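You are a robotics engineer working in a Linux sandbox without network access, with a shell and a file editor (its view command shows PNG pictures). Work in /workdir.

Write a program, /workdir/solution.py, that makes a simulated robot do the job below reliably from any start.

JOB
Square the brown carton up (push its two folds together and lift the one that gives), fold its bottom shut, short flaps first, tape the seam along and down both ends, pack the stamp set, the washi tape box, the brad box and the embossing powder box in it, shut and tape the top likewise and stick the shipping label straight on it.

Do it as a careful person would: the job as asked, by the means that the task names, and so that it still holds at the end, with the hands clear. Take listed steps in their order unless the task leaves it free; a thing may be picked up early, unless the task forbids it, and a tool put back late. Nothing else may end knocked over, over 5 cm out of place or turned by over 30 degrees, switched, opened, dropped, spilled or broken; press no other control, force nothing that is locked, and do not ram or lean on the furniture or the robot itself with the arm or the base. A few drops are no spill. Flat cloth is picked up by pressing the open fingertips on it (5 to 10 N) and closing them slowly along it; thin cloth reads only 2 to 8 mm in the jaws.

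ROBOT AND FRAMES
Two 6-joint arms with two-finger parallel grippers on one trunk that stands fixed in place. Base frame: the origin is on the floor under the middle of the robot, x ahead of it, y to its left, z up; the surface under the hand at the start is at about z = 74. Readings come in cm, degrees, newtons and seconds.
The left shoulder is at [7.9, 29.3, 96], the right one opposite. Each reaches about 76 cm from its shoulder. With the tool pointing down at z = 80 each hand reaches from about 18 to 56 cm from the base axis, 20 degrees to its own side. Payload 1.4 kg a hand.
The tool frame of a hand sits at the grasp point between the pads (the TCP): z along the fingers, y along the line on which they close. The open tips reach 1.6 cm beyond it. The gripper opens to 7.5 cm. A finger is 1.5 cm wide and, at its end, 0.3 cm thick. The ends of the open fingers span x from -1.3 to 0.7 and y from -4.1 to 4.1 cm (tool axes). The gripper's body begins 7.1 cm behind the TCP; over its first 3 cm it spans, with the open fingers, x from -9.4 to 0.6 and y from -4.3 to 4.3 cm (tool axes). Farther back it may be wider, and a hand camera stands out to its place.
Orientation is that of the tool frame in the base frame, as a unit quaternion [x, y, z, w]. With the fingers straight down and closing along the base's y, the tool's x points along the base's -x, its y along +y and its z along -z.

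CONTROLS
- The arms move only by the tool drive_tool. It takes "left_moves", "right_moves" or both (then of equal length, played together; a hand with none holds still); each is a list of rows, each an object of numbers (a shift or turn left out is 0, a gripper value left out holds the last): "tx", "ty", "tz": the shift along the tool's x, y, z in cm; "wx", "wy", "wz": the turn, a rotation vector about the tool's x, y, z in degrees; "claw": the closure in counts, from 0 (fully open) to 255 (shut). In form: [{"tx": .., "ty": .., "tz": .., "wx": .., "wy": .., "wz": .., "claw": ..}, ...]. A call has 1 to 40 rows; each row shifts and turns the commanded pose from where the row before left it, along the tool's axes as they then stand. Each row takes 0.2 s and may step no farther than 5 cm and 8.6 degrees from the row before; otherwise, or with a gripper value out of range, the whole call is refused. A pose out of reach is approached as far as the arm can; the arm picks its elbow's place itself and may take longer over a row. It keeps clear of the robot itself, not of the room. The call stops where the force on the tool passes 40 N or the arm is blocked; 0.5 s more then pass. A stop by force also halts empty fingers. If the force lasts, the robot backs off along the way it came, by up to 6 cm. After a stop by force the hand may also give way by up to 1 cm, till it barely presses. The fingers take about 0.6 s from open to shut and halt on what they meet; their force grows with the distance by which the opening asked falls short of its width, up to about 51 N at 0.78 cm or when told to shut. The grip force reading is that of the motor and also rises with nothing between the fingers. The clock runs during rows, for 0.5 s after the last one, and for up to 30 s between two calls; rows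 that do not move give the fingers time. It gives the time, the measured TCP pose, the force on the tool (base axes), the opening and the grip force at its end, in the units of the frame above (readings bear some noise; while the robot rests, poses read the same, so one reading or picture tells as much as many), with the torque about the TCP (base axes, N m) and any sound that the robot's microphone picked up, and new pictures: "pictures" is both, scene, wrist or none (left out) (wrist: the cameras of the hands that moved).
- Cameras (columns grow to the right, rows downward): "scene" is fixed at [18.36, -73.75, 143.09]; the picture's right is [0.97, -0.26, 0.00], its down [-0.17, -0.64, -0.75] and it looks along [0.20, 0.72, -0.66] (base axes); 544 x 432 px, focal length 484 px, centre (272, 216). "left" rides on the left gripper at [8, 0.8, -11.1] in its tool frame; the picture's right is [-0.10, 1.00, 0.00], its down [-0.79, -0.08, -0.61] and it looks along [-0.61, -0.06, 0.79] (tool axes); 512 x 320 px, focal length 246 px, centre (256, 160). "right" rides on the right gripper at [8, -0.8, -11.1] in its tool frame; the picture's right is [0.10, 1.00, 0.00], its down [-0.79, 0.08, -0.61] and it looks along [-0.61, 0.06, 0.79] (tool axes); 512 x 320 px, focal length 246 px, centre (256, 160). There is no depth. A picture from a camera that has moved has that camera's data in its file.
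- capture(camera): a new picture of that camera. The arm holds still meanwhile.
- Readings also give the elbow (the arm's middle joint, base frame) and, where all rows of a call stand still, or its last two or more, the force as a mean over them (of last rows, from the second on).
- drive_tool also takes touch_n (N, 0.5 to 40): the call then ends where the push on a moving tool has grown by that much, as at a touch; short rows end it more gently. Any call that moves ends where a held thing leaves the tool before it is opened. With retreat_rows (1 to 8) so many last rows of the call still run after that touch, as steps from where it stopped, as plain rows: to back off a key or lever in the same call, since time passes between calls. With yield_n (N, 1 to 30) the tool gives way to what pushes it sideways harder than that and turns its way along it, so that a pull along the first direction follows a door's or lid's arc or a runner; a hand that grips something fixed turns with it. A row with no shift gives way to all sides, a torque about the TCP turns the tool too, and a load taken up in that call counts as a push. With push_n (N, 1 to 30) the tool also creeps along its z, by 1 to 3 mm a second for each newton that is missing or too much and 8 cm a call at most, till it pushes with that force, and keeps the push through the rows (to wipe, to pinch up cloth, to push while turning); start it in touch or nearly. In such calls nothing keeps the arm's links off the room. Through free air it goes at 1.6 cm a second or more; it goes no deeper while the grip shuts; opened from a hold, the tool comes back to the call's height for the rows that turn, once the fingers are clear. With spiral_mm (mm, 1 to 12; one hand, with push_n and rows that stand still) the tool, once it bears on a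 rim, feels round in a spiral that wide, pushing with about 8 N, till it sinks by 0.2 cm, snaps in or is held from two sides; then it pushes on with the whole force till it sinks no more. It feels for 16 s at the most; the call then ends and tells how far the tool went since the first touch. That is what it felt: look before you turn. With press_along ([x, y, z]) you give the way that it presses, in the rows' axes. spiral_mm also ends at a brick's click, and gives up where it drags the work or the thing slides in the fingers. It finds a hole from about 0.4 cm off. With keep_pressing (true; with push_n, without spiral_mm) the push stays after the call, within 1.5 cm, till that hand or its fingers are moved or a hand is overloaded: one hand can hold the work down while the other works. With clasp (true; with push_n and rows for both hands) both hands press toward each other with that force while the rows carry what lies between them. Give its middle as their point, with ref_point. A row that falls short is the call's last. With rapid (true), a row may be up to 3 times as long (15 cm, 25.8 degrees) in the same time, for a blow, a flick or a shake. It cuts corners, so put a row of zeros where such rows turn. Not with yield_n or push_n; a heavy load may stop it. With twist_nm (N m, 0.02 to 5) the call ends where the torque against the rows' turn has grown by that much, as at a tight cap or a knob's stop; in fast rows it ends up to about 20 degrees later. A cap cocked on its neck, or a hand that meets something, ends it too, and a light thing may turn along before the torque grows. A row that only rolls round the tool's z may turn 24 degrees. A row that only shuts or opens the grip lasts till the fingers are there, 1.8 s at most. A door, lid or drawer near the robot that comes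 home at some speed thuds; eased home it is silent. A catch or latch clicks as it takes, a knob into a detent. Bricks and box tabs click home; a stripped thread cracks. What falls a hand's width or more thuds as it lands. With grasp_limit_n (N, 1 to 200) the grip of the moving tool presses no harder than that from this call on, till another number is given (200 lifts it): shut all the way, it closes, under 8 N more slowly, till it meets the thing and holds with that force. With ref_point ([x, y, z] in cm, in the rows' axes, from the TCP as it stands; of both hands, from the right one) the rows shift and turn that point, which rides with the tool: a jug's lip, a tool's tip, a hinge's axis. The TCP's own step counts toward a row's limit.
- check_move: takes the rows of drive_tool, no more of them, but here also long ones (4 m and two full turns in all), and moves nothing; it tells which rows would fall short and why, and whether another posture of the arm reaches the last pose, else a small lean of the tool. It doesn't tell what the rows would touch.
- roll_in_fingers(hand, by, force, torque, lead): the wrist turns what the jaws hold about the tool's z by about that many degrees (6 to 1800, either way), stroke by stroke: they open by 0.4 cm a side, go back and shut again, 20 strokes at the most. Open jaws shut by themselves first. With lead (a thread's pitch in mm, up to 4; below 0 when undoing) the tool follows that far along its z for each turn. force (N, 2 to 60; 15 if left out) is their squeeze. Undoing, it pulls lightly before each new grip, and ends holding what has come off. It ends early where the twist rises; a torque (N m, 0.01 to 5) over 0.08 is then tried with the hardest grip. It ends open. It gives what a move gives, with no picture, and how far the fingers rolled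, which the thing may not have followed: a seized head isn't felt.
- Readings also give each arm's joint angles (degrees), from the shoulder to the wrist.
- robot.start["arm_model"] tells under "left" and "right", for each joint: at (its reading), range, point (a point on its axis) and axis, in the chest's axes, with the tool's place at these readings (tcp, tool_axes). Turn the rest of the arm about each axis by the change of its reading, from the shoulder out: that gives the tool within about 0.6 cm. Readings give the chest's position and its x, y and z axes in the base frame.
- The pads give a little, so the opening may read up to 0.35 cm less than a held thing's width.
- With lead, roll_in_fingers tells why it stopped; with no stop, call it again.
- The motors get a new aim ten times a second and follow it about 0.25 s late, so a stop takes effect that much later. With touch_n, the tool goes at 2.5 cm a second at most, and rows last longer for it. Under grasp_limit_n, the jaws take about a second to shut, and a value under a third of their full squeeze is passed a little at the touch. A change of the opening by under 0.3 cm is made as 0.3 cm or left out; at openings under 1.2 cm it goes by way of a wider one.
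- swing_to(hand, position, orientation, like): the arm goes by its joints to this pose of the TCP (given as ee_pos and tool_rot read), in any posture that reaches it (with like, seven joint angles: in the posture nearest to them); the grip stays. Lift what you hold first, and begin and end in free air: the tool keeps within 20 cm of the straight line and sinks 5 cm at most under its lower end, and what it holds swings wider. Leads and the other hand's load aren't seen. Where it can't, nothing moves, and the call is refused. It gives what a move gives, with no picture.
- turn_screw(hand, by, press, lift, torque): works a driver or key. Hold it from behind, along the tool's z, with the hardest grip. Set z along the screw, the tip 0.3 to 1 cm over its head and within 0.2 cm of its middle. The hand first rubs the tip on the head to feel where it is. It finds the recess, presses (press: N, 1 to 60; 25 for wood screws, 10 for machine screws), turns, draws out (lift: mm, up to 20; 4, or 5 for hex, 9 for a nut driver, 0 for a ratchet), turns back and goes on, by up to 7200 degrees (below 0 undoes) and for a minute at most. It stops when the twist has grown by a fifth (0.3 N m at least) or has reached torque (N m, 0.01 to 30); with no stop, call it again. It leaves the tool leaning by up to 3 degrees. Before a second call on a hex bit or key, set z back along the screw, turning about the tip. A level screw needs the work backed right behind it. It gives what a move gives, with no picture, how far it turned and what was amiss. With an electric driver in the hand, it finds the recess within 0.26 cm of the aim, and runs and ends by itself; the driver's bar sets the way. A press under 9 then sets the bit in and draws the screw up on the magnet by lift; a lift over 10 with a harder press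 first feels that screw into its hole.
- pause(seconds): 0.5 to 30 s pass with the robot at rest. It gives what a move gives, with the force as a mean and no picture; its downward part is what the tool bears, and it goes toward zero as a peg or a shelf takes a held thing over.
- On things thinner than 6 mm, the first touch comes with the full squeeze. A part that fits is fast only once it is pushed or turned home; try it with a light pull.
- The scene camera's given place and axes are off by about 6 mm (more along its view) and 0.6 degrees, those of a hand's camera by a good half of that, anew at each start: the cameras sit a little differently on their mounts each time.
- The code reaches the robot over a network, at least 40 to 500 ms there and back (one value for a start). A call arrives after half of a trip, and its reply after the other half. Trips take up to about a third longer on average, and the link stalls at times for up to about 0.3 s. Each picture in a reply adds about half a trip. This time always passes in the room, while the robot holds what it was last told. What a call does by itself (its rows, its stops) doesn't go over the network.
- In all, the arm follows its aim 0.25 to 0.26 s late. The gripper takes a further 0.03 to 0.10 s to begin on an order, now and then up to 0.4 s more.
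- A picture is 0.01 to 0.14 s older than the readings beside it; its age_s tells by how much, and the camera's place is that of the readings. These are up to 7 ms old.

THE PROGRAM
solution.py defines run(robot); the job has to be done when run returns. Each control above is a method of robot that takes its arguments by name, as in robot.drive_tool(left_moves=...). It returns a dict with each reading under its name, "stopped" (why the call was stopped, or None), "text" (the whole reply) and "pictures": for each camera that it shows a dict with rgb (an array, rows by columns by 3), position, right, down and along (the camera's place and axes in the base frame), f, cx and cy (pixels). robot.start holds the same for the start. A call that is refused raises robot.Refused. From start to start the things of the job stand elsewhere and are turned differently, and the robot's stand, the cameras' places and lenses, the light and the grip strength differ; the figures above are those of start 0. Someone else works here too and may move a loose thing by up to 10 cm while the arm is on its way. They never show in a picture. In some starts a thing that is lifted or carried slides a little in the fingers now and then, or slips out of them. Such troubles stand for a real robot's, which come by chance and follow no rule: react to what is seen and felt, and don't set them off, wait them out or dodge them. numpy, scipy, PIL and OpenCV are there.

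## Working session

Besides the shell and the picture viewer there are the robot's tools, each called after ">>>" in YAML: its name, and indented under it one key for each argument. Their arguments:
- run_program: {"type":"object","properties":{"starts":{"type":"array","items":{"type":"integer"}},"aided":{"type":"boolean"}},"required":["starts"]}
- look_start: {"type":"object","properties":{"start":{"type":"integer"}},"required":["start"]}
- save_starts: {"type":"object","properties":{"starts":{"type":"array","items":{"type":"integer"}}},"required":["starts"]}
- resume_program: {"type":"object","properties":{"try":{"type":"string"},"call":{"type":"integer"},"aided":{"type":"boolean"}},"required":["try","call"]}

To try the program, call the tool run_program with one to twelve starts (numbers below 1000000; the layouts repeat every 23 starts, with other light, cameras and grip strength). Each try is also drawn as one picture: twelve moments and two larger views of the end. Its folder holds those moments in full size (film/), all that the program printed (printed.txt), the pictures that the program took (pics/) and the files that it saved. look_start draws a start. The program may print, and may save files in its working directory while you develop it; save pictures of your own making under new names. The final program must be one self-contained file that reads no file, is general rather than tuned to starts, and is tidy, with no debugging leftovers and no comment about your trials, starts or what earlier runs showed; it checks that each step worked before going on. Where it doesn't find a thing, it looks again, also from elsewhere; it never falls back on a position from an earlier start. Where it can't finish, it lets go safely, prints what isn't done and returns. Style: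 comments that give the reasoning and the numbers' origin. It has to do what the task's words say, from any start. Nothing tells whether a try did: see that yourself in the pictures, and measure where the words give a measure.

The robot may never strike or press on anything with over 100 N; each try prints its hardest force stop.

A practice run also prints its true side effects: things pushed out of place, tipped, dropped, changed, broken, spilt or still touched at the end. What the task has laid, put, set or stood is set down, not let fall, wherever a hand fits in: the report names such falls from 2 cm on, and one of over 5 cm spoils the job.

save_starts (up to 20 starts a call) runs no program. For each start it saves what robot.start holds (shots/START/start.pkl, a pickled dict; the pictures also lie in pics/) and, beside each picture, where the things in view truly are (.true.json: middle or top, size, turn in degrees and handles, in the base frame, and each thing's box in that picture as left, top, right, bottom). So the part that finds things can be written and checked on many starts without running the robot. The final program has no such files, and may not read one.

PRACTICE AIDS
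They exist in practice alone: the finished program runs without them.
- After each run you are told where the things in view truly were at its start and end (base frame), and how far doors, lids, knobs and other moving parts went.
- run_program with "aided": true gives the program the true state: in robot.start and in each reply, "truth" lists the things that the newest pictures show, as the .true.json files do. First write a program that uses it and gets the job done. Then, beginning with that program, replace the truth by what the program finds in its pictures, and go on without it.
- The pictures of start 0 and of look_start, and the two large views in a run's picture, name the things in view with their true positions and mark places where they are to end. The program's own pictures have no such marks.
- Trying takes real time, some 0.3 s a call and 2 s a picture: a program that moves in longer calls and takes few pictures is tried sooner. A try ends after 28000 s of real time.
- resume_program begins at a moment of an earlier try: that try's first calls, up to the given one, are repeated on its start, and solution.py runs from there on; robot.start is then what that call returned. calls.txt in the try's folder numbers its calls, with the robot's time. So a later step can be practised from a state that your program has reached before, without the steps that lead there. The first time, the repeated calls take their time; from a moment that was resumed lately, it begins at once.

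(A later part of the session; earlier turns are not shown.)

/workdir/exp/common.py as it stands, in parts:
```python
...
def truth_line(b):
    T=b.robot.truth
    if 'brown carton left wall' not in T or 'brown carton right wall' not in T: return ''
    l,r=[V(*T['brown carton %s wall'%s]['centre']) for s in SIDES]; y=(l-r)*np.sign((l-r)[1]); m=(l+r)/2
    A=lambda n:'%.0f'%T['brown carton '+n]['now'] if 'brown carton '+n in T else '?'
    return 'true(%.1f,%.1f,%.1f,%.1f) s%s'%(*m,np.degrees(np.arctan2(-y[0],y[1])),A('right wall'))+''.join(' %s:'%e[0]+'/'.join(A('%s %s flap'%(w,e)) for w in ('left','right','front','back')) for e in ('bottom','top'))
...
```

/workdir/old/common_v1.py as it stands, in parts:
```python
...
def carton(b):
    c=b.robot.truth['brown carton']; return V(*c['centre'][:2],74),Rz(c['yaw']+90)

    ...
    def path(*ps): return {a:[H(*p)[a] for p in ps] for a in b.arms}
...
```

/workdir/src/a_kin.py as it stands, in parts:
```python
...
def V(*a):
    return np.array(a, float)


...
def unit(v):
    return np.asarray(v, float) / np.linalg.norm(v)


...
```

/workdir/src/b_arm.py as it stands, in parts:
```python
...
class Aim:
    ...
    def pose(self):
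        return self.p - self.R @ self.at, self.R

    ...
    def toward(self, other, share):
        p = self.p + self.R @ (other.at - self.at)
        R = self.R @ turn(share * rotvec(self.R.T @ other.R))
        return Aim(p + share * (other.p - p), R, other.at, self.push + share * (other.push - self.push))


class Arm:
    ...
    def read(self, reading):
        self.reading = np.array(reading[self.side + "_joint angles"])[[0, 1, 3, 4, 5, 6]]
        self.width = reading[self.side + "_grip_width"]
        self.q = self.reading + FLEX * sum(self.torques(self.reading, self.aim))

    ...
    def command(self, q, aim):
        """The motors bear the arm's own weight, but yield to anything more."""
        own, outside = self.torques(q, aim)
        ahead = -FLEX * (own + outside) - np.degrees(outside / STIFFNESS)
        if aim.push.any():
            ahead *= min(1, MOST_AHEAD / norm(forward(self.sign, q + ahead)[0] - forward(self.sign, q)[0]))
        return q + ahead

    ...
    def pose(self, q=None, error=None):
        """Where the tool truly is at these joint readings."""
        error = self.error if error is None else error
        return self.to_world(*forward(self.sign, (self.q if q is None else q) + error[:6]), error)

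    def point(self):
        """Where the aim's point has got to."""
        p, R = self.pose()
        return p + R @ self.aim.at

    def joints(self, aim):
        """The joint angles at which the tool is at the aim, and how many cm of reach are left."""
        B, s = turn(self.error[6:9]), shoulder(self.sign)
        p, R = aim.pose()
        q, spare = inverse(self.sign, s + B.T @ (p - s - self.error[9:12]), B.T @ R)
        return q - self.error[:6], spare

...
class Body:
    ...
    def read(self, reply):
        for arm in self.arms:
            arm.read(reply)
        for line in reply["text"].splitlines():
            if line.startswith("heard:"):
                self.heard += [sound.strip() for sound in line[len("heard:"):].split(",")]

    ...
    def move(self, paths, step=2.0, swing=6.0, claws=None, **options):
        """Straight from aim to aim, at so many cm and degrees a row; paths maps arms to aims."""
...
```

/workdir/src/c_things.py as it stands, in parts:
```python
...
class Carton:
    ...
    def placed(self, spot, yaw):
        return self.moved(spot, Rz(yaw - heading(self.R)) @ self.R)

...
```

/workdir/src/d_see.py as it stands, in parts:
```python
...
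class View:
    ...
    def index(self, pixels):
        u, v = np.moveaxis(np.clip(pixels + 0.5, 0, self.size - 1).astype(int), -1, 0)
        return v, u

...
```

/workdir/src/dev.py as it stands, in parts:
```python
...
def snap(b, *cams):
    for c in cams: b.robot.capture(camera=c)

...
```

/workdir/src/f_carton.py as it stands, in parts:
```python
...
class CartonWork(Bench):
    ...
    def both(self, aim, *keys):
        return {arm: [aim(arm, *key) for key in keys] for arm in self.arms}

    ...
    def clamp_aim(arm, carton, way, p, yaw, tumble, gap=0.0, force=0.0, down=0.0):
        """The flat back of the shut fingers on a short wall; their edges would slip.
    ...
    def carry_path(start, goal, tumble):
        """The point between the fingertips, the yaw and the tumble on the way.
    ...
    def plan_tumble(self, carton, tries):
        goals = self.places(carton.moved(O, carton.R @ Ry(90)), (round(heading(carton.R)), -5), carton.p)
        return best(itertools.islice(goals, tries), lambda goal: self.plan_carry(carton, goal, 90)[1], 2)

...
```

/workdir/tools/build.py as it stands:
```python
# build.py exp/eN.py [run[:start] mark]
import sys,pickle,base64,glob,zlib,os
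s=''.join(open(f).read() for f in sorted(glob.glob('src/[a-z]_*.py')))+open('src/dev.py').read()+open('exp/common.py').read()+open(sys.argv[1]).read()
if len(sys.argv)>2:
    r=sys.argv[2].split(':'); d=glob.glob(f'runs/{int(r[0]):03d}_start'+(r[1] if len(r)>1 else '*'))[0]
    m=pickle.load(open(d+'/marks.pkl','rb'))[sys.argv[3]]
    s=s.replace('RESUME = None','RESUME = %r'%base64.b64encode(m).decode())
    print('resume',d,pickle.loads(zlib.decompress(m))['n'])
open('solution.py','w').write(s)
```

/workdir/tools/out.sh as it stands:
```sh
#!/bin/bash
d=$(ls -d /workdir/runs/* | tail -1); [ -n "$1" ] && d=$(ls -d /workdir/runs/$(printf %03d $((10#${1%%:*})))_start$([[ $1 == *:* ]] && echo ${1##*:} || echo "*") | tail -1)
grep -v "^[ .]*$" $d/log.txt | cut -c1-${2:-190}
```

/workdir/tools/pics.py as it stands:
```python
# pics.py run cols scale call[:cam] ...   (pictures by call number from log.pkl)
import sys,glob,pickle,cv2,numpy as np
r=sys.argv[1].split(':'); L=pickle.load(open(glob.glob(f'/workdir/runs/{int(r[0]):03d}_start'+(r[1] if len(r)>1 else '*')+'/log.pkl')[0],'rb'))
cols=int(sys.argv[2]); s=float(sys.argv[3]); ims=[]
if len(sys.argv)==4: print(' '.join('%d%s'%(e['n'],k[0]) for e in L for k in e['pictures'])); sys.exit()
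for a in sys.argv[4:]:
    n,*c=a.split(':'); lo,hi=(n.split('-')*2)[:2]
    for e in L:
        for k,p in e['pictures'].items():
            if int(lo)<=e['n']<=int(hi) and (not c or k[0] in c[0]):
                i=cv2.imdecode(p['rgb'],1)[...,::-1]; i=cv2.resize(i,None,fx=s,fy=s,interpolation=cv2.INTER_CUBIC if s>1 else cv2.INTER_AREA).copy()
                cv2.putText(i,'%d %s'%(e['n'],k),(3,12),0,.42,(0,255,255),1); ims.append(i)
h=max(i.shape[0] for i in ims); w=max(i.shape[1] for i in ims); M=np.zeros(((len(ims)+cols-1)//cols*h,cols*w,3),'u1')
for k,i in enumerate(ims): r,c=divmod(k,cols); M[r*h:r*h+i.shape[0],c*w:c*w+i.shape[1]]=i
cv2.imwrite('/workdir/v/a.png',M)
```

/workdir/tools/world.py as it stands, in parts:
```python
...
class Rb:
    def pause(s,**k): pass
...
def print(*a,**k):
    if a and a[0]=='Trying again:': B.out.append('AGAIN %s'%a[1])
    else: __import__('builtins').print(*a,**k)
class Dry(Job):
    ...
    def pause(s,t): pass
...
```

```bash
cd /workdir && tools/out.sh 101:3 200 | sed -n '/MARK staged/,$p' | cut -c1-190 | head -50; grep -h -A2 "clamp" runs/10[01]*/log.txt | grep -B1 -A1 "carried" | grep -B1 -A1 "b:0/0/0/0 t:0/0/0/0\|b:-\?[0-9]/-\?[0-9]/-\?[0-9]/-\?[0-9] t" | cut -c1-130 | head -60
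```

```text
   real 13 s cpu 1 MARK staged 67 t 131.2
#72 watch C(32.0,-15.2,27.2 s2) 0.38 [0.0 0.0 0.0 0.0] 
Trying again: no room at the carton's folds
#78 pull brad  [44.5 -3.1 -103.2] ([5.2 3.0 0.0] left (25 0 -90)) 2.0 
#89 watch C(32.2,-15.2,27.5 s2) 0.45 [0.0 0.0 0.0 0.0] true(32.5,-15.2,74.6,27.6) s2 b:0/-0/0/0 t:0/-0/0/0
#97 drag [0.0 0.1 -0.1] [0.2 0.1 -0.4] 
#98 drag [0.0 0.1 -0.1] [0.2 0.1 -0.3] 
#99 drag [-0.0 0.1 -0.1] [0.3 0.1 -0.3] 
#106 watch C(33.5,-14.4,10.3 s2) 0.35 [0.0 0.0 0.0 0.0] true(34.5,-14.2,74.6,14.8) s2 b:0/-0/0/0 t:0/-0/0/0
#121 over [-1.3 2.6 -2.9] [0.6 -1.6 0.7] true(32.7,-7.9,86.7,14.9) s135 b:0/-0/1/0 t:1/-0/0/0
#129 watch C(32.3,-8.0,11.8 s90) 0.42 [0.0 0.0 0.0 0.0] true(32.8,-8.2,81.4,12.5) s92 b:0/0/1/0 t:1/0/0/0
   real 97 s cpu 40 MARK square 129 t 258.5
#129 bring -5.7 C(42.0,-20.0,-5.0 s90) 2.7 
#137 clamp 20.6 ((38 0) (38 15)) [-0.0 0.0 0.1] [-0.3 0.1 0.1] 
#138 carried true(42.5,-19.8,82.4,-5.4) s92 b:0/0/1/0 t:1/0/0/0
#139 carried true(42.5,-19.9,81.4,-5.3) s91 b:0/0/1/0 t:1/0/0/0
#146 watch C(42.2,-20.1,-5.5 s90) 0.35 [0.0 0.0 0.0 0.0] true(42.5,-19.9,81.4,-5.3) s91 b:0/0/1/0 t:1/0/0/0
#155 clamp 20.6 ((38 55) (47 65)) [-0.0 0.0 0.1] [-0.2 0.1 -0.2] 
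#156 carried true(35.3,-19.9,87.9,17.2) s64 b:0/0/1/0 t:1/0/0/0
#157 carried true(44.7,-20.2,85.9,25.6) s60 b:0/0/1/0 t:1/0/0/0
#164 watch C(40.8,-20.8,0.2 s90) 0.18 [0.0 0.0 0.0 0.0] true(45.0,-20.1,85.9,23.2) s66 b:0/0/1/0 t:1/0/0/0
#169 watch C(44.3,-20.2,23.7 s66) 0.48 [0.0 0.0 0.0 0.0] true(45.0,-20.1,85.9,23.2) s66 b:0/0/1/0 t:1/0/-1/0
#169 followed brad  [50.4 -0.1 -94.3] 
   real 98 s cpu 47 MARK up 169 t 361.6
#169 flaps [-3.0 0.0 3.0 3.0] true(45.0,-20.1,85.9,23.2) s66 b:0/0/1/0 t:1/0/-1/0
#201 watch C(33.0,-20.6,60.7 s66) 0.2 [-3.0 50.0 3.0 50.0] true(33.4,-20.7,85.9,59.3) s73 b:1/2/1/1 t:1/0/1/-0
#206 watch C(32.9,-20.5,59.6 s71) 0.4 [0.0 0.0 0.0 0.0] true(33.4,-20.7,85.9,59.3) s73 b:1/2/1/1 t:1/0/1/-0
#206 flaps [0.0 3.0 -3.0 0.0] true(33.4,-20.7,85.9,59.3) s73 b:1/2/1/1 t:1/0/1/-0
Trying again: a short flap has not been folded
#214 watch C(33.0,-20.7,59.4 s71) 0.4 [0.0 0.0 0.0 0.0] true(33.4,-20.7,85.9,59.3) s73 b:1/2/1/1 t:1/0/1/-0
#214 bring -0.69 C(32.0,-22.0,25.0 s71) -1.1 
Trying again: no place for the carton where the hands have room
#220 pull brad  [50.3 -0.0 -94.2] ([-3.0 5.2 0.0] left (25 0 -90)) 0.98 
#232 watch C(32.9,-20.7,59.8 s71) 0.4 [0.0 0.0 0.0 0.0] true(33.4,-20.7,85.9,59.3) s73 b:1/2/1/1 t:1/0/1/-0
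#232 bring -0.78 C(32.0,-22.0,25.0 s71) -1.1 
Trying again: no place for the carton where the hands have room
#238 pull brad  [47.4 5.2 86.3] ([5.2 -3.0 0.0] left (25 0 -90)) 0.011 
#251 watch C(33.0,-20.8,59.6 s71) 0.4 [0.0 0.0 0.0 0.0] true(33.4,-20.7,85.9,59.3) s73 b:1/2/1/1 t:1/0/1/-0
#251 bring -0.73 C(42.0,-14.0,5.0 s71) -11.3 
.process_time()-c),end=' '); b.robot.mark(name,b)
                                          ~~~~~~~^^^^^^^^^^^^
  File "solution.py", line 2546, in retry
    return step()
  File "solution.py", line 2556, in <lambda>
    ("shut1", lambda: self.shut(155)), ("taped1", self.tape), ("flip", self.turn_over), ("over", self.upend),
                      ~~~~~~~~~^^^^^
  File "solution.py", line 2512, in shut
    self.bring(self.rate_flaps, (15, 25, 5), V(41, -14))
    ~~~~~~~~~~^^^^^^^^^^^^^^^^^^^^^^^^^^^^^^^^^^^^^^^^^^
  File "solution.py", line 1627, in bring
#104 clamp 20.7 ((38 15) (38 15)) [0.2 0.0 0.0] [-0.3 0.1 -0.3] 
#105 carried true(40.0,-13.5,82.5,-4.8) s88 b:0/-0/0/0 t:1/-0/0/0
#106 carried true(39.9,-13.5,81.5,-4.2) s88 b:0/-0/0/0 t:1/-0/0/0
--
#121 clamp 20.8 ((38 45) (47 65)) [0.2 0.1 0.1] [-0.2 0.1 -0.1] 
#122 carried true(30.2,-12.8,87.8,-4.8) s90 b:0/-0/0/0 t:1/-0/0/0
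#123 carried true(39.5,-13.7,85.9,-4.8) s90 b:0/-0/0/0 t:1/-0/0/0
--
#137 clamp 20.7 ((38 15) (38 15)) [-0.1 0.1 -0.1] [-0.2 0.1 -0.1] 
#138 carried true(39.9,-13.7,86.8,15.1) s90 b:0/-0/0/0 t:1/-0/0/1
#139 carried true(39.9,-13.8,85.9,15.3) s90 b:0/-0/0/0 t:1/-0/0/1
--
--
#124 clamp 20.5 ((38 55) (38 45)) [-0.1 -0.2 -0.1] [-0.2 -0.0 -0.3] 
#125 carried true(38.0,-1.6,88.1,-0.8) s89 b:0/-0/0/0 t:0/0/0/0
#126 carried true(46.3,-1.8,85.9,0.3) s88 b:0/-0/0/0 t:0/0/0/0
--
#143 clamp 20.6 ((38 15) (38 15)) [0.1 -0.1 0.1] [0.1 0.0 -0.1] 
#144 carried true(40.5,-13.7,86.3,16.2) s89 b:0/-0/0/0 t:0/0/0/2
#145 carried true(40.7,-13.9,85.9,16.0) s90 b:0/-0/0/0 t:0/0/0/2
--
--
#127 clamp 20.8 ((38 15) (38 15)) [-0.1 0.2 -0.1] [-0.2 0.1 0.1] 
#128 carried true(38.2,-29.8,82.5,-5.1) s92 b:0/0/0/0 t:1/0/0/-1
#129 carried true(38.1,-29.8,81.4,-5.1) s92 b:0/0/0/0 t:1/0/0/-1
--
#143 clamp 20.9 ((38 55) (30 65)) [0.0 0.2 0.3] [0.2 -0.1 0.1] 
#144 carried true(28.8,-27.1,88.0,-3.4) s87 b:0/0/0/0 t:1/0/0/-1
#145 carried true(37.5,-27.9,85.9,-3.4) s88 b:0/0/0/0 t:1/0/1/1
--
#161 clamp 20.7 ((38 15) (38 15)) [-0.1 0.1 0.2] [-0.1 0.1 -0.2] 
#162 carried true(37.9,-14.2,86.6,15.1) s90 b:0/0/0/0 t:1/0/1/1
#163 carried true(37.9,-14.0,85.9,15.6) s90 b:0/0/0/0 t:1/0/1/1
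--
--
#144 clamp 20.4 ((38 15) (38 15)) [0.0 -0.1 0.0] [-0.5 0.1 -0.2] 
#145 carried true(41.1,-22.0,82.4,-3.9) s86 b:1/0/0/-1 t:0/0/0/0
#146 carried true(41.1,-21.9,81.3,-3.6) s86 b:1/0/0/-1 t:0/0/0/0
--
#162 clamp 20.4 ((38 55) (38 65)) [-0.1 -0.1 -0.0] [-0.2 0.2 -0.0] 
#163 carried true(32.1,-21.5,88.3,-1.4) s87 b:1/0/0/-1 t:0/0/0/0
#164 carried true(41.2,-22.1,85.9,0.8) s86 b:1/0/0/-1 t:0/0/0/0
--
#178 clamp 20.4 ((38 15) (38 30)) [-0.2 -0.2 0.1] [-0.4 0.2 -0.2] 
#179 carried true(39.6,-21.9,86.7,14.8) s89 b:1/0/0/-1 t:0/0/1/0
#180 carried true(39.5,-21.9,85.9,14.8) s89 b:1/0/0/-1 t:0/0/1/0
--
--
#152 clamp 20.8 ((38 35) (47 65)) [-0.0 0.1 0.1] [-0.1 0.0 -0.1] 
#153 carried true(30.1,-13.9,88.0,2.2) s87 b:0/0/1/0 t:1/0/0/0
#154 carried true(38.8,-14.0,85.9,1.7) s88 b:0/0/1/0 t:1/0/0/0
--
#110 clamp 20.6 ((47 45) (30 65)) [0.2 0.1 0.3] [-0.4 0.2 -0.4] 
#111 carried true(33.8,-23.5,88.0,-0.0) s88 b:1/0/0/-1 t:0/0/0/0
#112 carried true(43.8,-23.5,85.9,2.0) s86 b:1/0/0/-1 t:0/0/0/0
--
#126 clamp 20.6 ((38 15) (38 15)) [0.1 0.1 0.3] [-0.4 0.2 -0.2] 
#127 carried true(40.4,-17.4,86.4,15.1) s89 b:1/0/0/-1 t:0/0/1/1
#128 carried true(40.5,-17.5,85.9,15.7) s89 b:1/0/0/-1 t:0/0/1/1
--
```

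```bash
cd /workdir && cat > exp/e4.py <<'E'
def main(b):
    b.pause(0.5); snap(b,'scene','left','right'); T=b.robot.truth
    for a in b.arms:
        p,R=a.pose(); print(a.side,p+R@V(0,-0.3*a.sign,1.6),R[:,2])
    for n,t in T.items():
        if 'wall' in n or n=='brown carton': print(n,t['centre'],t.get('axis'))
E
python tools/build.py exp/e4.py 101:3 square
```

```text
resume runs/101_start3 129
```

>>> resume_program:
  try: "101_start3"
  call: 156
  aided: true

```text
start 3: the program ran to its end; ended at 333 s after 4 calls; force stops 0; side effects: tape gun was pushed out of place; order box is still touched; order box right is still touched; order box left is still touched; picture: runs/104_start3/film.png
truly, at the start (base frame, cm): brown carton middle [29.2, -9.0, 74.2], turned -62.0 degrees; stamp set middle [21.7, 10.6, 75.5], turned 174.0 degrees; brown carton inside top [25.5, -10.9, 81.3], turned -62.0 degrees; washi tape box middle [38.9, 10.9, 75.9], turned -1.0 degrees; brad box middle [45.0, -2.9, 75.2], turned 77.0 degrees; embossing powder box middle [22.3, 19.9, 75.7], turned 160.0 degrees; shipping label middle [51.9, 16.1, 81.5], turned -87.0 degrees; brown carton back wall middle [35.7, -21.4, 75.1], turned to 178.0 degrees (shut 90.0, open 0.0); brown carton back top flap middle [43.1, -17.5, 75.1], turned to 0.0 degrees (shut 90.0, open 0.0); brown carton back bottom flap middle [28.3, -25.3, 75.1], turned to 0.0 degrees (shut 90.0, open 0.0); brown carton front top flap middle [36.6, -5.1, 74.2], turned to 0.0 degrees (shut 90.0, open 0.0); brown carton left wall middle [27.8, -6.3, 74.8], turned to 2.0 degrees (shut 90.0, open 0.0); brown carton left top flap middle [34.9, -2.6, 74.8], turned to 0.0 degrees (shut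 90.0, open 0.0); brown carton front bottom flap middle [21.8, -12.9, 74.2], turned to 0.0 degrees (shut 90.0, open 0.0); brown carton left bottom flap middle [20.7, -10.0, 74.8], turned to 0.0 degrees (shut 90.0, open 0.0); red tape gun middle [37.4, -41.9, 76.9], turned 10.0 degrees
truly, at the end (base frame, cm): brown carton middle [28.4, -19.0, 89.7], turned -73.0 degrees; stamp set middle [21.7, 10.6, 75.5], turned 174.0 degrees; brown carton inside top [36.0, -16.8, 92.0], turned -73.0 degrees; washi tape box middle [38.9, 11.6, 75.9], turned -2.0 degrees; brad box middle [50.7, 0.1, 75.2], turned 85.0 degrees; embossing powder box middle [22.3, 19.9, 75.7], turned 160.0 degrees; shipping label middle [51.9, 16.1, 81.5], turned -87.0 degrees; brown carton left bottom flap middle [34.3, -10.1, 96.3], turned to 0.0 degrees (shut 90.0, open 0.0); brown carton left wall middle [32.3, -10.2, 88.5], turned to 64.5 degrees (shut 90.0, open 0.0); brown carton right bottom flap middle [40.2, -29.5, 95.1], turned to 0.0 degrees (shut 90.0, open 0.0); brown carton right wall middle [38.3, -29.6, 87.3], turned to 64.5 degrees (shut 90.0, open 0.0); brown carton front bottom flap middle [30.5, -18.9, 97.8], turned to 0.6 degrees (shut 90.0, open 0.0); brown carton left top flap middle [30.3, -10.4, 80.8], turned to 1.2 degrees (shut 90.0, open 0.0); brown carton right top flap middle [36.3, -29.7, 79.6], turned to 0.0 degrees (shut 90.0, open 0.0); brown carton back wall middle [42.2, -20.8, 86.2], turned to 115.5 degrees (shut 90.0, open 0.0); brown carton back bottom flap middle [44.2, -20.7, 94.3], turned to 0.0 degrees (shut 90.0, open 0.0)
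truly, parts that move: brown carton back wall turns from 90 (shut) to 0 (open) degrees: 178 at the start, 45 to 178 on the way, 115.5 at the end; brown carton back top flap turns from 90 (shut) to 0 (open) degrees: 0 at the start, -0.1 to 0 on the way, -0.1 at the end; brown carton back bottom flap turns from 90 (shut) to 0 (open) degrees: 0 at the start, 0 to 0 on the way, 0 at the end; brown carton front top flap turns from 90 (shut) to 0 (open) degrees: 0 at the start, 0 to 0.3 on the way, 0.3 at the end; brown carton left wall turns from 90 (shut) to 0 (open) degrees: 2 at the start, 2 to 135 on the way, 64.5 at the end; brown carton left top flap turns from 90 (shut) to 0 (open) degrees: 0 at the start, 0 to 1.9 on the way, 1.2 at the end; brown carton front bottom flap turns from 90 (shut) to 0 (open) degrees: 0 at the start, 0 to 0.6 on the way, 0.6 at the end; brown carton left bottom flap turns from 90 (shut) to 0 (open) degrees: 0 at the start, 0 to 0 on the way, 0 at the end
```

```bash
cd /workdir && cat runs/104_start3/log.txt; python tools/pics.py 104:3 3 1 0-2000
```

```text
left [ 32.69 -10.11  92.21] [-0.05 -0.65 -0.76]
right [ 31.27 -28.36  92.77] [ 0.17  0.76 -0.63]
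brown carton [28.4, -19.0, 89.7] None
brown carton back wall [42.2, -20.8, 86.2] [0.25, 0.01, 0.97]
brown carton left wall [32.3, -10.2, 88.5] [0.25, 0.01, 0.97]
brown carton right wall [38.3, -29.6, 87.3] [0.25, 0.01, 0.97]
```

View /workdir/v/a.png

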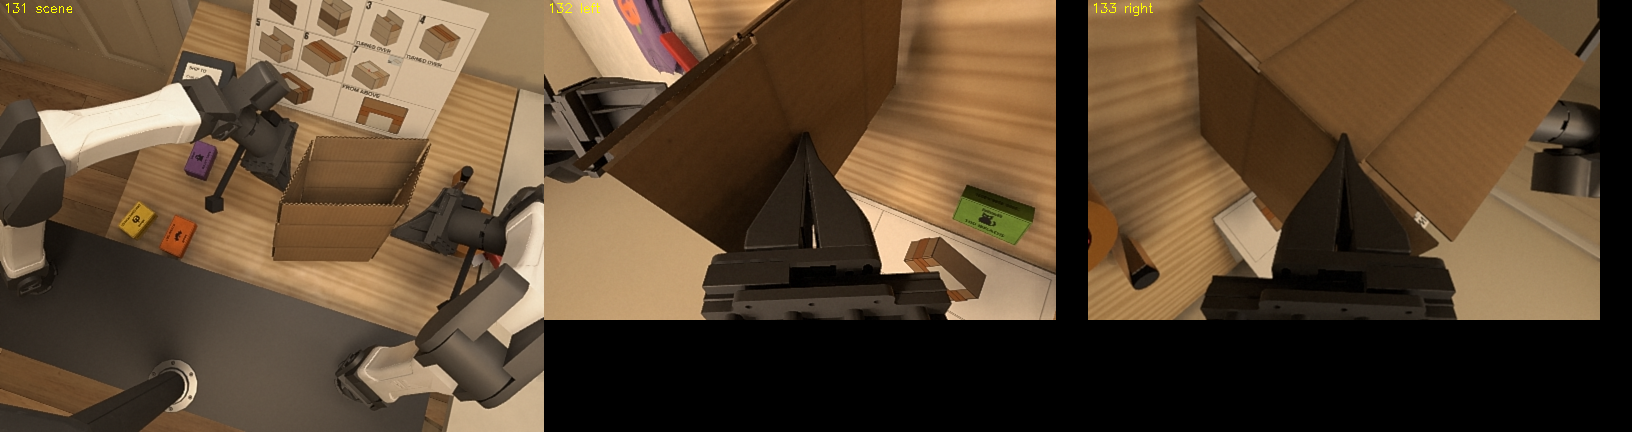

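```bash
cd /workdir && cat > exp/e4.py <<'E'
def main(b):
    b.pause(0.5)
    start=b.carton=b.carton.placed((42.2,-20.1),-5.5); goal=b.plan_tumble(start,12)[0]
    ways={b.left:(38,55),b.right:(47,65)}; path=b.carry_path(start,goal,90)
    def aim(arm,key,gap,force=0): return b.clamp_aim(arm,start,ways[arm],*key,gap,force)
    for a in b.arms:
        a.aim=aim(a,path[0],0,4.5); a.sent=a.command(a.joints(a.aim)[0],a.aim); a.lead=np.zeros(6)
    def show(tag):
        snap(b,'scene','left','right'); T=b.robot.truth; out=[]
        for a in b.arms:
            w=T['brown carton %s wall'%a.side]; ax=unit(V(*w['axis'])); f=V(*T['brown carton']['centre']); k=V(*T['brown carton back wall']['centre'])
            u=unit(k-f); d=a.point()-V(*w['centre']); n=np.cross(ax,u); n*=np.sign(n[1])*-a.sign
            out+=[V(d@ax,d@u),a.point()-a.aim.p,a.pose()[1].T@n]
        print(tag,*map(fmt,out),truth_line(b)[:34])
    show('0')
    for k in range(1,5):
        A={a:a.aim for a in b.arms}
        for s in (0.33,0.67,1):
            b.move({a:A[a].toward(aim(a,path[k],0,4.5),s) for a in b.arms},step=1.2,swing=4); show('%d %.1f'%(k,s))
E
python tools/build.py exp/e4.py 101:3 square
```

```text
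resume runs/101_start3 129
```

>>> resume_program:
  try: "101_start3"
  call: 155
  aided: true

```text
start 3: the program ran to its end; ended at 351 s after 52 calls; force stops 0; side effects: tape gun was pushed out of place; order box right is still touched; order box left is still touched; picture: runs/105_start3/film.png
truly, at the start (base frame, cm): brown carton middle [29.2, -9.0, 74.2], turned -62.0 degrees; stamp set middle [21.7, 10.6, 75.5], turned 174.0 degrees; brown carton inside top [25.5, -10.9, 81.3], turned -62.0 degrees; washi tape box middle [38.9, 10.9, 75.9], turned -1.0 degrees; brad box middle [45.0, -2.9, 75.2], turned 77.0 degrees; embossing powder box middle [22.3, 19.9, 75.7], turned 160.0 degrees; shipping label middle [51.9, 16.1, 81.5], turned -87.0 degrees; brown carton back wall middle [35.7, -21.4, 75.1], turned to 178.0 degrees (shut 90.0, open 0.0); brown carton back top flap middle [43.1, -17.5, 75.1], turned to 0.0 degrees (shut 90.0, open 0.0); brown carton back bottom flap middle [28.3, -25.3, 75.1], turned to 0.0 degrees (shut 90.0, open 0.0); brown carton front top flap middle [36.6, -5.1, 74.2], turned to 0.0 degrees (shut 90.0, open 0.0); brown carton left wall middle [27.8, -6.3, 74.8], turned to 2.0 degrees (shut 90.0, open 0.0); brown carton left top flap middle [34.9, -2.6, 74.8], turned to 0.0 degrees (shut 90.0, open 0.0); brown carton front bottom flap middle [21.8, -12.9, 74.2], turned to 0.0 degrees (shut 90.0, open 0.0); brown carton left bottom flap middle [20.7, -10.0, 74.8], turned to 0.0 degrees (shut 90.0, open 0.0); red tape gun middle [37.4, -41.9, 76.9], turned 10.0 degrees
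truly, at the end (base frame, cm): brown carton middle [26.0, -18.3, 87.0], turned -95.0 degrees; stamp set middle [21.7, 10.6, 75.5], turned 174.0 degrees; brown carton inside top [32.4, -19.0, 92.3], turned -95.0 degrees; washi tape box middle [38.9, 11.6, 75.9], turned -2.0 degrees; brad box middle [50.7, 0.1, 75.2], turned 85.0 degrees; embossing powder box middle [22.3, 19.9, 75.7], turned 160.0 degrees; shipping label middle [51.9, 16.1, 81.5], turned -87.0 degrees; brown carton right bottom flap middle [30.8, -29.2, 95.9], turned to 0.0 degrees (shut 90.0, open 0.0); brown carton left bottom flap middle [32.7, -9.0, 96.3], turned to 0.0 degrees (shut 90.0, open 0.0); brown carton left wall middle [34.0, -8.9, 88.4], turned to 89.3 degrees (shut 90.0, open 0.0); brown carton right wall middle [32.2, -29.2, 88.0], turned to 89.3 degrees (shut 90.0, open 0.0); brown carton left top flap middle [35.3, -9.0, 80.5], turned to 1.2 degrees (shut 90.0, open 0.0); brown carton right top flap middle [33.5, -29.2, 80.1], turned to 0.0 degrees (shut 90.0, open 0.0); brown carton back bottom flap middle [38.7, -19.8, 97.6], turned to 0.0 degrees (shut 90.0, open 0.0); brown carton front bottom flap middle [24.7, -18.4, 95.3], turned to 0.6 degrees (shut 90.0, open 0.0); brown carton back wall middle [40.1, -19.8, 89.4], turned to 90.7 degrees (shut 90.0, open 0.0)
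truly, parts that move: brown carton back wall turns from 90 (shut) to 0 (open) degrees: 178 at the start, 45 to 178 on the way, 90.7 at the end; brown carton back top flap turns from 90 (shut) to 0 (open) degrees: 0 at the start, 0 to 0 on the way, 0 at the end; brown carton back bottom flap turns from 90 (shut) to 0 (open) degrees: 0 at the start, 0 to 0 on the way, 0 at the end; brown carton front top flap turns from 90 (shut) to 0 (open) degrees: 0 at the start, 0 to 0.1 on the way, 0.1 at the end; brown carton left wall turns from 90 (shut) to 0 (open) degrees: 2 at the start, 2 to 135 on the way, 89.3 at the end; brown carton left top flap turns from 90 (shut) to 0 (open) degrees: 0 at the start, 0 to 1.9 on the way, 1.2 at the end; brown carton front bottom flap turns from 90 (shut) to 0 (open) degrees: 0 at the start, 0 to 0.6 on the way, 0.6 at the end; brown carton left bottom flap turns from 90 (shut) to 0 (open) degrees: 0 at the start, 0 to 0 on the way, 0 at the end
```

```bash
cd /workdir && cat runs/105_start3/log.txt
```

```text
0 [3.6 -0.2] [-0.1 -0.2 0.3] [0.0 -0.8 0.6] [3.8 0.3] [-0.3 0.3 -0.1] [-0.0 0.7 0.7] true(42.5,-19.9,81.4,-5.7) s90 b:0
1 0.3 [3.5 -0.3] [0.1 0.1 -0.5] [0.0 -0.8 0.6] [3.6 0.2] [-0.4 0.3 -0.4] [-0.0 0.7 0.7] true(42.4,-19.9,81.6,-6.7) s89 b:0
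1 0.7 [3.5 -0.3] [0.0 0.1 -0.4] [0.0 -0.8 0.6] [3.7 0.2] [-0.4 0.3 -0.3] [0.0 0.7 0.7] true(42.4,-19.9,82.2,-6.2) s89 b:0
1 1.0 [3.5 -0.3] [0.1 0.1 -0.4] [0.0 -0.8 0.6] [3.7 0.2] [-0.5 0.3 -0.2] [-0.0 0.7 0.7] true(42.4,-19.9,82.7,-6.7) s89 b:0
2 0.3 [3.4 -0.4] [0.0 0.1 -0.5] [0.0 -0.8 0.6] [3.6 0.2] [-0.5 0.3 -0.3] [-0.0 0.7 0.7] true(42.0,-19.8,84.3,-6.2) s88 b:0
2 0.7 [3.5 -0.5] [-0.1 0.0 -0.6] [0.0 -0.8 0.6] [3.8 0.2] [-0.4 0.3 -0.3] [-0.0 0.7 0.7] true(41.7,-19.9,85.9,-5.9) s88 b:0
2 1.0 [3.3 -0.6] [-0.1 0.1 -0.5] [0.0 -0.8 0.6] [3.9 -0.1] [-0.4 0.4 -0.1] [0.0 0.7 0.7] true(41.0,-19.8,87.6,-5.1) s88 b:0
3 0.3 [3.3 -0.6] [-0.1 0.1 -0.1] [0.0 -0.8 0.6] [3.9 -0.1] [-0.3 0.3 -0.1] [-0.0 0.7 0.7] true(39.9,-19.6,87.9,-4.8) s88 b:0
3 0.7 [3.3 -0.6] [-0.1 -0.0 0.1] [0.0 -0.8 0.6] [3.8 -0.2] [-0.3 0.3 -0.2] [-0.0 0.7 0.7] true(38.5,-19.5,88.2,-4.8) s88 b:0
3 1.0 [3.2 -0.6] [-0.0 0.0 -0.0] [0.0 -0.8 0.6] [3.9 -0.3] [-0.2 0.2 -0.3] [-0.0 0.7 0.7] true(37.2,-19.4,88.3,-4.5) s88 b:0
4 0.3 [3.2 -0.6] [0.2 -0.0 0.0] [0.0 -0.8 0.6] [3.8 -0.3] [-0.2 0.3 -0.1] [-0.0 0.7 0.7] true(35.8,-19.2,88.2,-5.3) s89 b:0
4 0.7 [3.1 -0.6] [0.2 -0.0 0.0] [0.0 -0.8 0.6] [3.8 -0.3] [-0.2 0.2 -0.1] [-0.0 0.7 0.7] true(34.4,-19.1,88.2,-5.1) s89 b:0
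4 1.0 [3.1 -0.6] [0.2 -0.1 0.1] [0.0 -0.8 0.6] [3.7 -0.3] [-0.3 0.1 -0.2] [-0.0 0.7 0.7] true(33.1,-19.1,88.2,-5.1) s89 b:0
```

```bash
cd /workdir && python - <<'E'
s=open('exp/e4.py').read()
i=s.index("    for k in range(1,5):")
s=s[:i]+'''    for rep in range(5):
        b.move(b.both(aim,*[(key,0,4.5) for key in path[1:5]]),step=1.2,swing=4); show('fwd')
        b.move(b.both(aim,*[(key,0,4.5) for key in path[3::-1]]),step=1.2,swing=4); show('back')
'''
open('exp/e4.py','w').write(s)
E
python tools/build.py exp/e4.py 101:3 square; sed -n 154,158p runs/101_start3/calls.txt
```

```text
resume runs/101_start3 129
154 324.7 s drive_tool
155 326.8 s drive_tool
156 330.7 s drive_tool
157 334.6 s drive_tool
158 337.1 s drive_tool
```

>>> resume_program:
  try: "101_start3"
  call: 155
  aided: true

```text
start 3: the program ran to its end; ended at 376 s after 44 calls; force stops 0; side effects: tape gun was pushed out of place; picture: runs/106_start3/film.png
truly, at the start (base frame, cm): brown carton middle [29.2, -9.0, 74.2], turned -62.0 degrees; stamp set middle [21.7, 10.6, 75.5], turned 174.0 degrees; brown carton inside top [25.5, -10.9, 81.3], turned -62.0 degrees; washi tape box middle [38.9, 10.9, 75.9], turned -1.0 degrees; brad box middle [45.0, -2.9, 75.2], turned 77.0 degrees; embossing powder box middle [22.3, 19.9, 75.7], turned 160.0 degrees; shipping label middle [51.9, 16.1, 81.5], turned -87.0 degrees; brown carton back wall middle [35.7, -21.4, 75.1], turned to 178.0 degrees (shut 90.0, open 0.0); brown carton back top flap middle [43.1, -17.5, 75.1], turned to 0.0 degrees (shut 90.0, open 0.0); brown carton back bottom flap middle [28.3, -25.3, 75.1], turned to 0.0 degrees (shut 90.0, open 0.0); brown carton front top flap middle [36.6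, -5.1, 74.2], turned to 0.0 degrees (shut 90.0, open 0.0); brown carton left wall middle [27.8, -6.3, 74.8], turned to 2.0 degrees (shut 90.0, open 0.0); brown carton left top flap middle [34.9, -2.6, 74.8], turned to 0.0 degrees (shut 90.0, open 0.0); brown carton front bottom flap middle [21.8, -12.9, 74.2], turned to 0.0 degrees (shut 90.0, open 0.0); brown carton left bottom flap middle [20.7, -10.0, 74.8], turned to 0.0 degrees (shut 90.0, open 0.0); red tape gun middle [37.4, -41.9, 76.9], turned 10.0 degrees
truly, at the end (base frame, cm): brown carton middle [35.8, -22.4, 85.9], turned -69.0 degrees; stamp set middle [21.7, 10.6, 75.5], turned 174.0 degrees; brown carton inside top [42.5, -19.8, 90.1], turned -69.0 degrees; washi tape box middle [38.9, 11.6, 75.9], turned -2.0 degrees; brad box middle [50.7, 0.1, 75.2], turned 85.0 degrees; embossing powder box middle [22.3, 19.9, 75.7], turned 160.0 degrees; shipping label middle [51.9, 16.1, 81.5], turned -87.0 degrees; brown carton left wall middle [39.4, -12.5, 85.9], turned to 71.6 degrees (shut 90.0, open 0.0); brown carton left top flap middle [39.4, -12.5, 77.9], turned to 1.2 degrees (shut 90.0, open 0.0); brown carton front top flap middle [35.9, -22.4, 77.5], turned to 0.5 degrees (shut 90.0, open 0.0); brown carton left bottom flap middle [39.4, -12.5, 93.9], turned to 0.0 degrees (shut 90.0, open 0.0); brown carton right wall middle [46.6, -31.5, 85.9], turned to 71.6 degrees (shut 90.0, open 0.0); brown carton right top flap middle [46.6, -31.5, 77.9], turned to 0.0 degrees (shut 90.0, open 0.0); brown carton front bottom flap middle [35.9, -22.4, 94.3], turned to 0.6 degrees (shut 90.0, open 0.0); brown carton back wall middle [50.2, -21.6, 85.9], turned to 108.4 degrees (shut 90.0, open 0.0);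 brown carton right bottom flap middle [46.6, -31.5, 93.9], turned to 0.0 degrees (shut 90.0, open 0.0)
truly, parts that move: brown carton back wall turns from 90 (shut) to 0 (open) degrees: 178 at the start, 90.5 to 178 on the way, 108.4 at the end; brown carton back top flap turns from 90 (shut) to 0 (open) degrees: 0 at the start, 0 to 0.6 on the way, 0.6 at the end; brown carton back bottom flap turns from 90 (shut) to 0 (open) degrees: 0 at the start, 0 to 0 on the way, 0 at the end; brown carton front top flap turns from 90 (shut) to 0 (open) degrees: 0 at the start, 0 to 0.5 on the way, 0.5 at the end; brown carton left wall turns from 90 (shut) to 0 (open) degrees: 2 at the start, 2 to 89.5 on the way, 71.6 at the end; brown carton left top flap turns from 90 (shut) to 0 (open) degrees: 0 at the start, 0 to 1.2 on the way, 1.2 at the end; brown carton front bottom flap turns from 90 (shut) to 0 (open) degrees: 0 at the start, 0 to 0.6 on the way, 0.6 at the end; brown carton left bottom flap turns from 90 (shut) to 0 (open) degrees: 0 at the start, 0 to 0 on the way, 0 at the end
```

```bash
cd /workdir && cat runs/106_start3/log.txt | cut -c1-150
```

```text
0 [3.6 -0.2] [-0.1 -0.2 0.3] [0.0 -0.8 0.6] [3.8 0.3] [-0.3 0.3 -0.1] [-0.0 0.7 0.7] true(42.5,-19.9,81.4,-5.7) s90 b:0
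fwd [3.1 -0.5] [0.1 -0.1 0.1] [0.0 -0.8 0.6] [3.8 -0.3] [-0.2 0.1 -0.1] [-0.0 0.7 0.7] true(33.0,-19.1,88.2,-4.2) s88 b:0
back [-2.8 -0.3] [-1.0 -2.6 2.2] [-0.0 -0.6 0.8] [-3.9 -9.8] [-1.7 2.3 0.2] [0.1 0.7 0.7] true(42.8,-21.9,85.9,20.0) s71 b:0
fwd [6.9 -6.7] [-0.1 -1.9 1.6] [-0.2 -0.7 0.7] [6.8 -15.3] [-0.6 1.6 0.9] [0.1 0.6 0.8] true(42.8,-21.9,85.9,20.4) s71 b:0
back [-2.7 -0.2] [-0.9 -2.6 2.3] [-0.0 -0.6 0.8] [-4.0 -9.9] [-1.7 2.3 0.1] [0.1 0.7 0.7] true(42.8,-21.9,85.9,20.4) s71 b:0
fwd [6.9 -6.8] [-0.1 -1.9 1.5] [-0.2 -0.7 0.7] [6.8 -15.6] [-0.6 1.6 0.9] [0.2 0.6 0.8] true(43.0,-21.9,85.9,20.8) s71 b:0
back [-2.7 -0.3] [-0.9 -2.6 2.2] [-0.1 -0.6 0.8] [-4.1 -10.1] [-1.7 2.2 0.1] [0.1 0.7 0.7] true(43.0,-21.9,85.9,20.8) s71 b:0
fwd [7.1 -6.8] [-0.2 -2.1 1.7] [-0.2 -0.7 0.7] [6.8 -15.6] [-0.7 1.5 0.9] [0.2 0.6 0.8] true(43.0,-21.9,85.9,20.7) s71 b:0
back [-2.8 -0.3] [-1.0 -2.6 2.1] [-0.1 -0.6 0.8] [-4.1 -10.2] [-1.8 2.3 0.1] [0.1 0.7 0.7] true(43.0,-21.9,85.9,20.7) s71 b:0
fwd [7.0 -6.8] [-0.2 -1.9 1.6] [-0.2 -0.7 0.7] [6.7 -15.4] [-0.6 1.5 0.9] [0.2 0.6 0.8] true(43.0,-22.0,85.9,20.8) s72 b:0
back [-2.6 -0.3] [-1.0 -2.6 2.3] [-0.1 -0.6 0.8] [-4.1 -10.3] [-2.0 2.3 0.1] [0.1 0.7 0.7] true(43.0,-22.0,85.9,20.8) s72 b:0
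```

```bash
cd /workdir && sed -n '/-- label/,$p' src/h_pack.py; grep -h "label\b\|find_label\|skew" runs/10[01]*/log.txt | cut -c1-140
```

```text
    # ------------------------------------------------------------------ labelling

    @staticmethod
    def label_aim(p, R, x, z, pitch):
        """The fingers one above the other, pointing along the label."""
        return Aim(p + R @ V(x, 0, z), R @ Ry(-pitch) @ Rz(-90) @ DOWN, O)

    def laying_aims(self, carton):
        """The label hangs from the fingers, so its far end lands first and the hand backs away as it sinks."""
        top, R = carton.p + (HEIGHT / 2 + CARD) * Z, carton.R @ Rz(-90)
        return [self.label_aim(top, R, x, z, 55) for x, z in ((-2.5, 13), (-2.5, 9), (-3, 7), (-4, 5), (-5, 3), (-5.5, 1.6))]

    @staticmethod
    def dab_aim(carton, x, y, up=0.0, force=0.0):
        return Aim(carton.p + carton.R @ V(x, y, HEIGHT / 2 + CARD + up), carton.R @ Ry(-28) @ Rx(10) @ DOWN, TIP, -force * Z)

    def rate_labelling(self, carton):
        boxes, aims = self.obstacles(self.carton), self.laying_aims(carton)
        return min(self.rate(self.left, aims[::5] + [aims[-1].moved(4 * carton.R[:, 1])], boxes),
                   self.rate(self.right, [self.dab_aim(carton, *key) for key in ((0, -12, 6), (2.5, 4.5), (-2.5, -4.5))], boxes))

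    def peel_label(self):
        """Pinch the edge that stands off the feeder, and draw the label off its backing."""
        left, label = self.left, self.label
        self.watch(label, left)

        def pinch(back, up=0.0):
            R = label.R if label.R[0, 0] > 0 else label.R @ Rz(180)
            return self.label_aim(label.p, R, -5.7 - back, 0.4 + up, 62)

        self.go({left: pinch(7, 3.5)}, {left: 3})
        if self.look(left)[0].shows("white", label.p + (CUBE * (9, 6, 0)) @ label.R.T).mean() < 0.5:
            raise Trouble("the label is not where it was")
        self.move({left: pinch(3, 0.6)})
        self.settle(left)
        self.move({left: pinch(0)}, step=0.8)
        self.settle(left)
        self.grip({left: 0})
        self.move({left: [pinch(3, 1.5), pinch(8, 5), pinch(12, 12)]}, step=0.8)
        self.note("peeled", left.width)
        self.label_stage = "in the hand"
        left.cargo = np.array([(0, 0, z, 4) for z in (4, 8)], float)

    def find_label(self, pose, spread):
        """How far the label is off where it should be, by the right hand's camera; pose(offsets) gives its place."""
        label, (p, R), views = self.label, pose(O), []
        for _ in range(3):
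            views += self.peer(self.right, p + label.parts[0][1] @ R.T, 22, 38, unit(-R[:, 2] - Z), 0.3)
            x = O
            for within in (5, 2):
                sights = sights_of(label, views, within, pose(x))
                x = fit_pose(sights, pose, x, spread)
            self.note("label", x, agreement(sights, *pose(x)), len(views))
            if agreement(sights, *pose(x)) > 0.33:
                return x
        return None

    def lay_label(self):
        """It sticks to the lower finger too, so the right hand pins it while the left one lets go."""
        left, right, carton = self.left, self.right, self.carton
        aims = self.laying_aims(carton)
        self.go({left: aims[0].moved(3 * Z)}, pace=0.6)
        p, R = left.pose()

        def hanging(x):
            axes = R @ frame(Y, Z) @ Rz(x[0]) @ Ry(DROOP + x[2])
            return p + R @ V(x[1], 0, 1) + 4.8 * axes[:, 0], axes

        off = self.find_label(hanging, V(15, 1.5, 15))
        if off is None and self.update(self.label, self.peer(right, self.label.p[None], 24, 55) + self.look(self.scene), [4]):
            self.label_stage, left.cargo = "on the feeder", NOTHING
            raise Trouble("the label has not come off")
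        if off is not None and abs(off[0]) > 3:  # it has turned in the fingers
            aims = [Aim(aim.p + aim.R[:, 2], aim.R @ Ry(-off[0]), V(off[1], 0, 1)) for aim in aims]
        self.go({right: self.dab_aim(carton, 0, -14, 6)}, {right: 0})
        self.check_carton()
        left.cargo = NOTHING
        self.move({left: aims[0]})
        self.settle(left)
        self.move({left: aims[1:]}, step=0.7)
        self.label_stage = "laid"
        self.move({right: [self.dab_aim(carton, 0, 0, *key) for key in ((4,), (0,), (0, 10))]}, step=1)
        self.grip({left: 1.2})
        self.move({left: [aims[-1].moved(4 * carton.R[:, 1]), aims[-1].moved(8 * carton.R[:, 1] + 5 * Z)]}, step=0.8)
        self.move({right: [self.dab_aim(carton, 0, 0), self.dab_aim(carton, 0, 0, 3)]})
        self.park(left)

    def stick_label(self):
        if self.label_stage == "on the feeder":
            self.bring(self.rate_labelling, (25, 15, 35), V(40, -14))
            self.peel_label()
        self.watched or self.watch_carton(self.right)
        if self.label_stage == "in the hand":
            self.lay_label()
        # Wiping would drag the carton along, so the label is dabbed down.
        self.go({self.right: self.dab_aim(self.carton, 0, 0, 3)}, {self.right: 0})
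        for x, y in ((0, 4.3), (2.3, 4.3), (2.3, -4.3), (-2.3, -4.3), (-2.3, 4.3)):
            self.move({self.right: [self.dab_aim(self.carton, x, y, *key) for key in ((3,), (0,), (0, 7), (0,), (3,))]}, step=1.5)
        self.watch_carton(self.right)
        top, R = self.carton.p + (HEIGHT / 2 + CARD) * Z, self.carton.R @ Rz(90)
        off = self.find_label(lambda x: (top + R @ V(x[1], x[2], 0), R @ Rz(x[0])), V(20, 3, 3))
        if off is None or abs(off[0]) > 10:
            raise Trouble("the label does not lie straight on the carton")
#998 label [-4.9 0.5 -5.6] 0.52 1 
#1020 label [5.3 -1.1 -0.4] 0.99 1 
```

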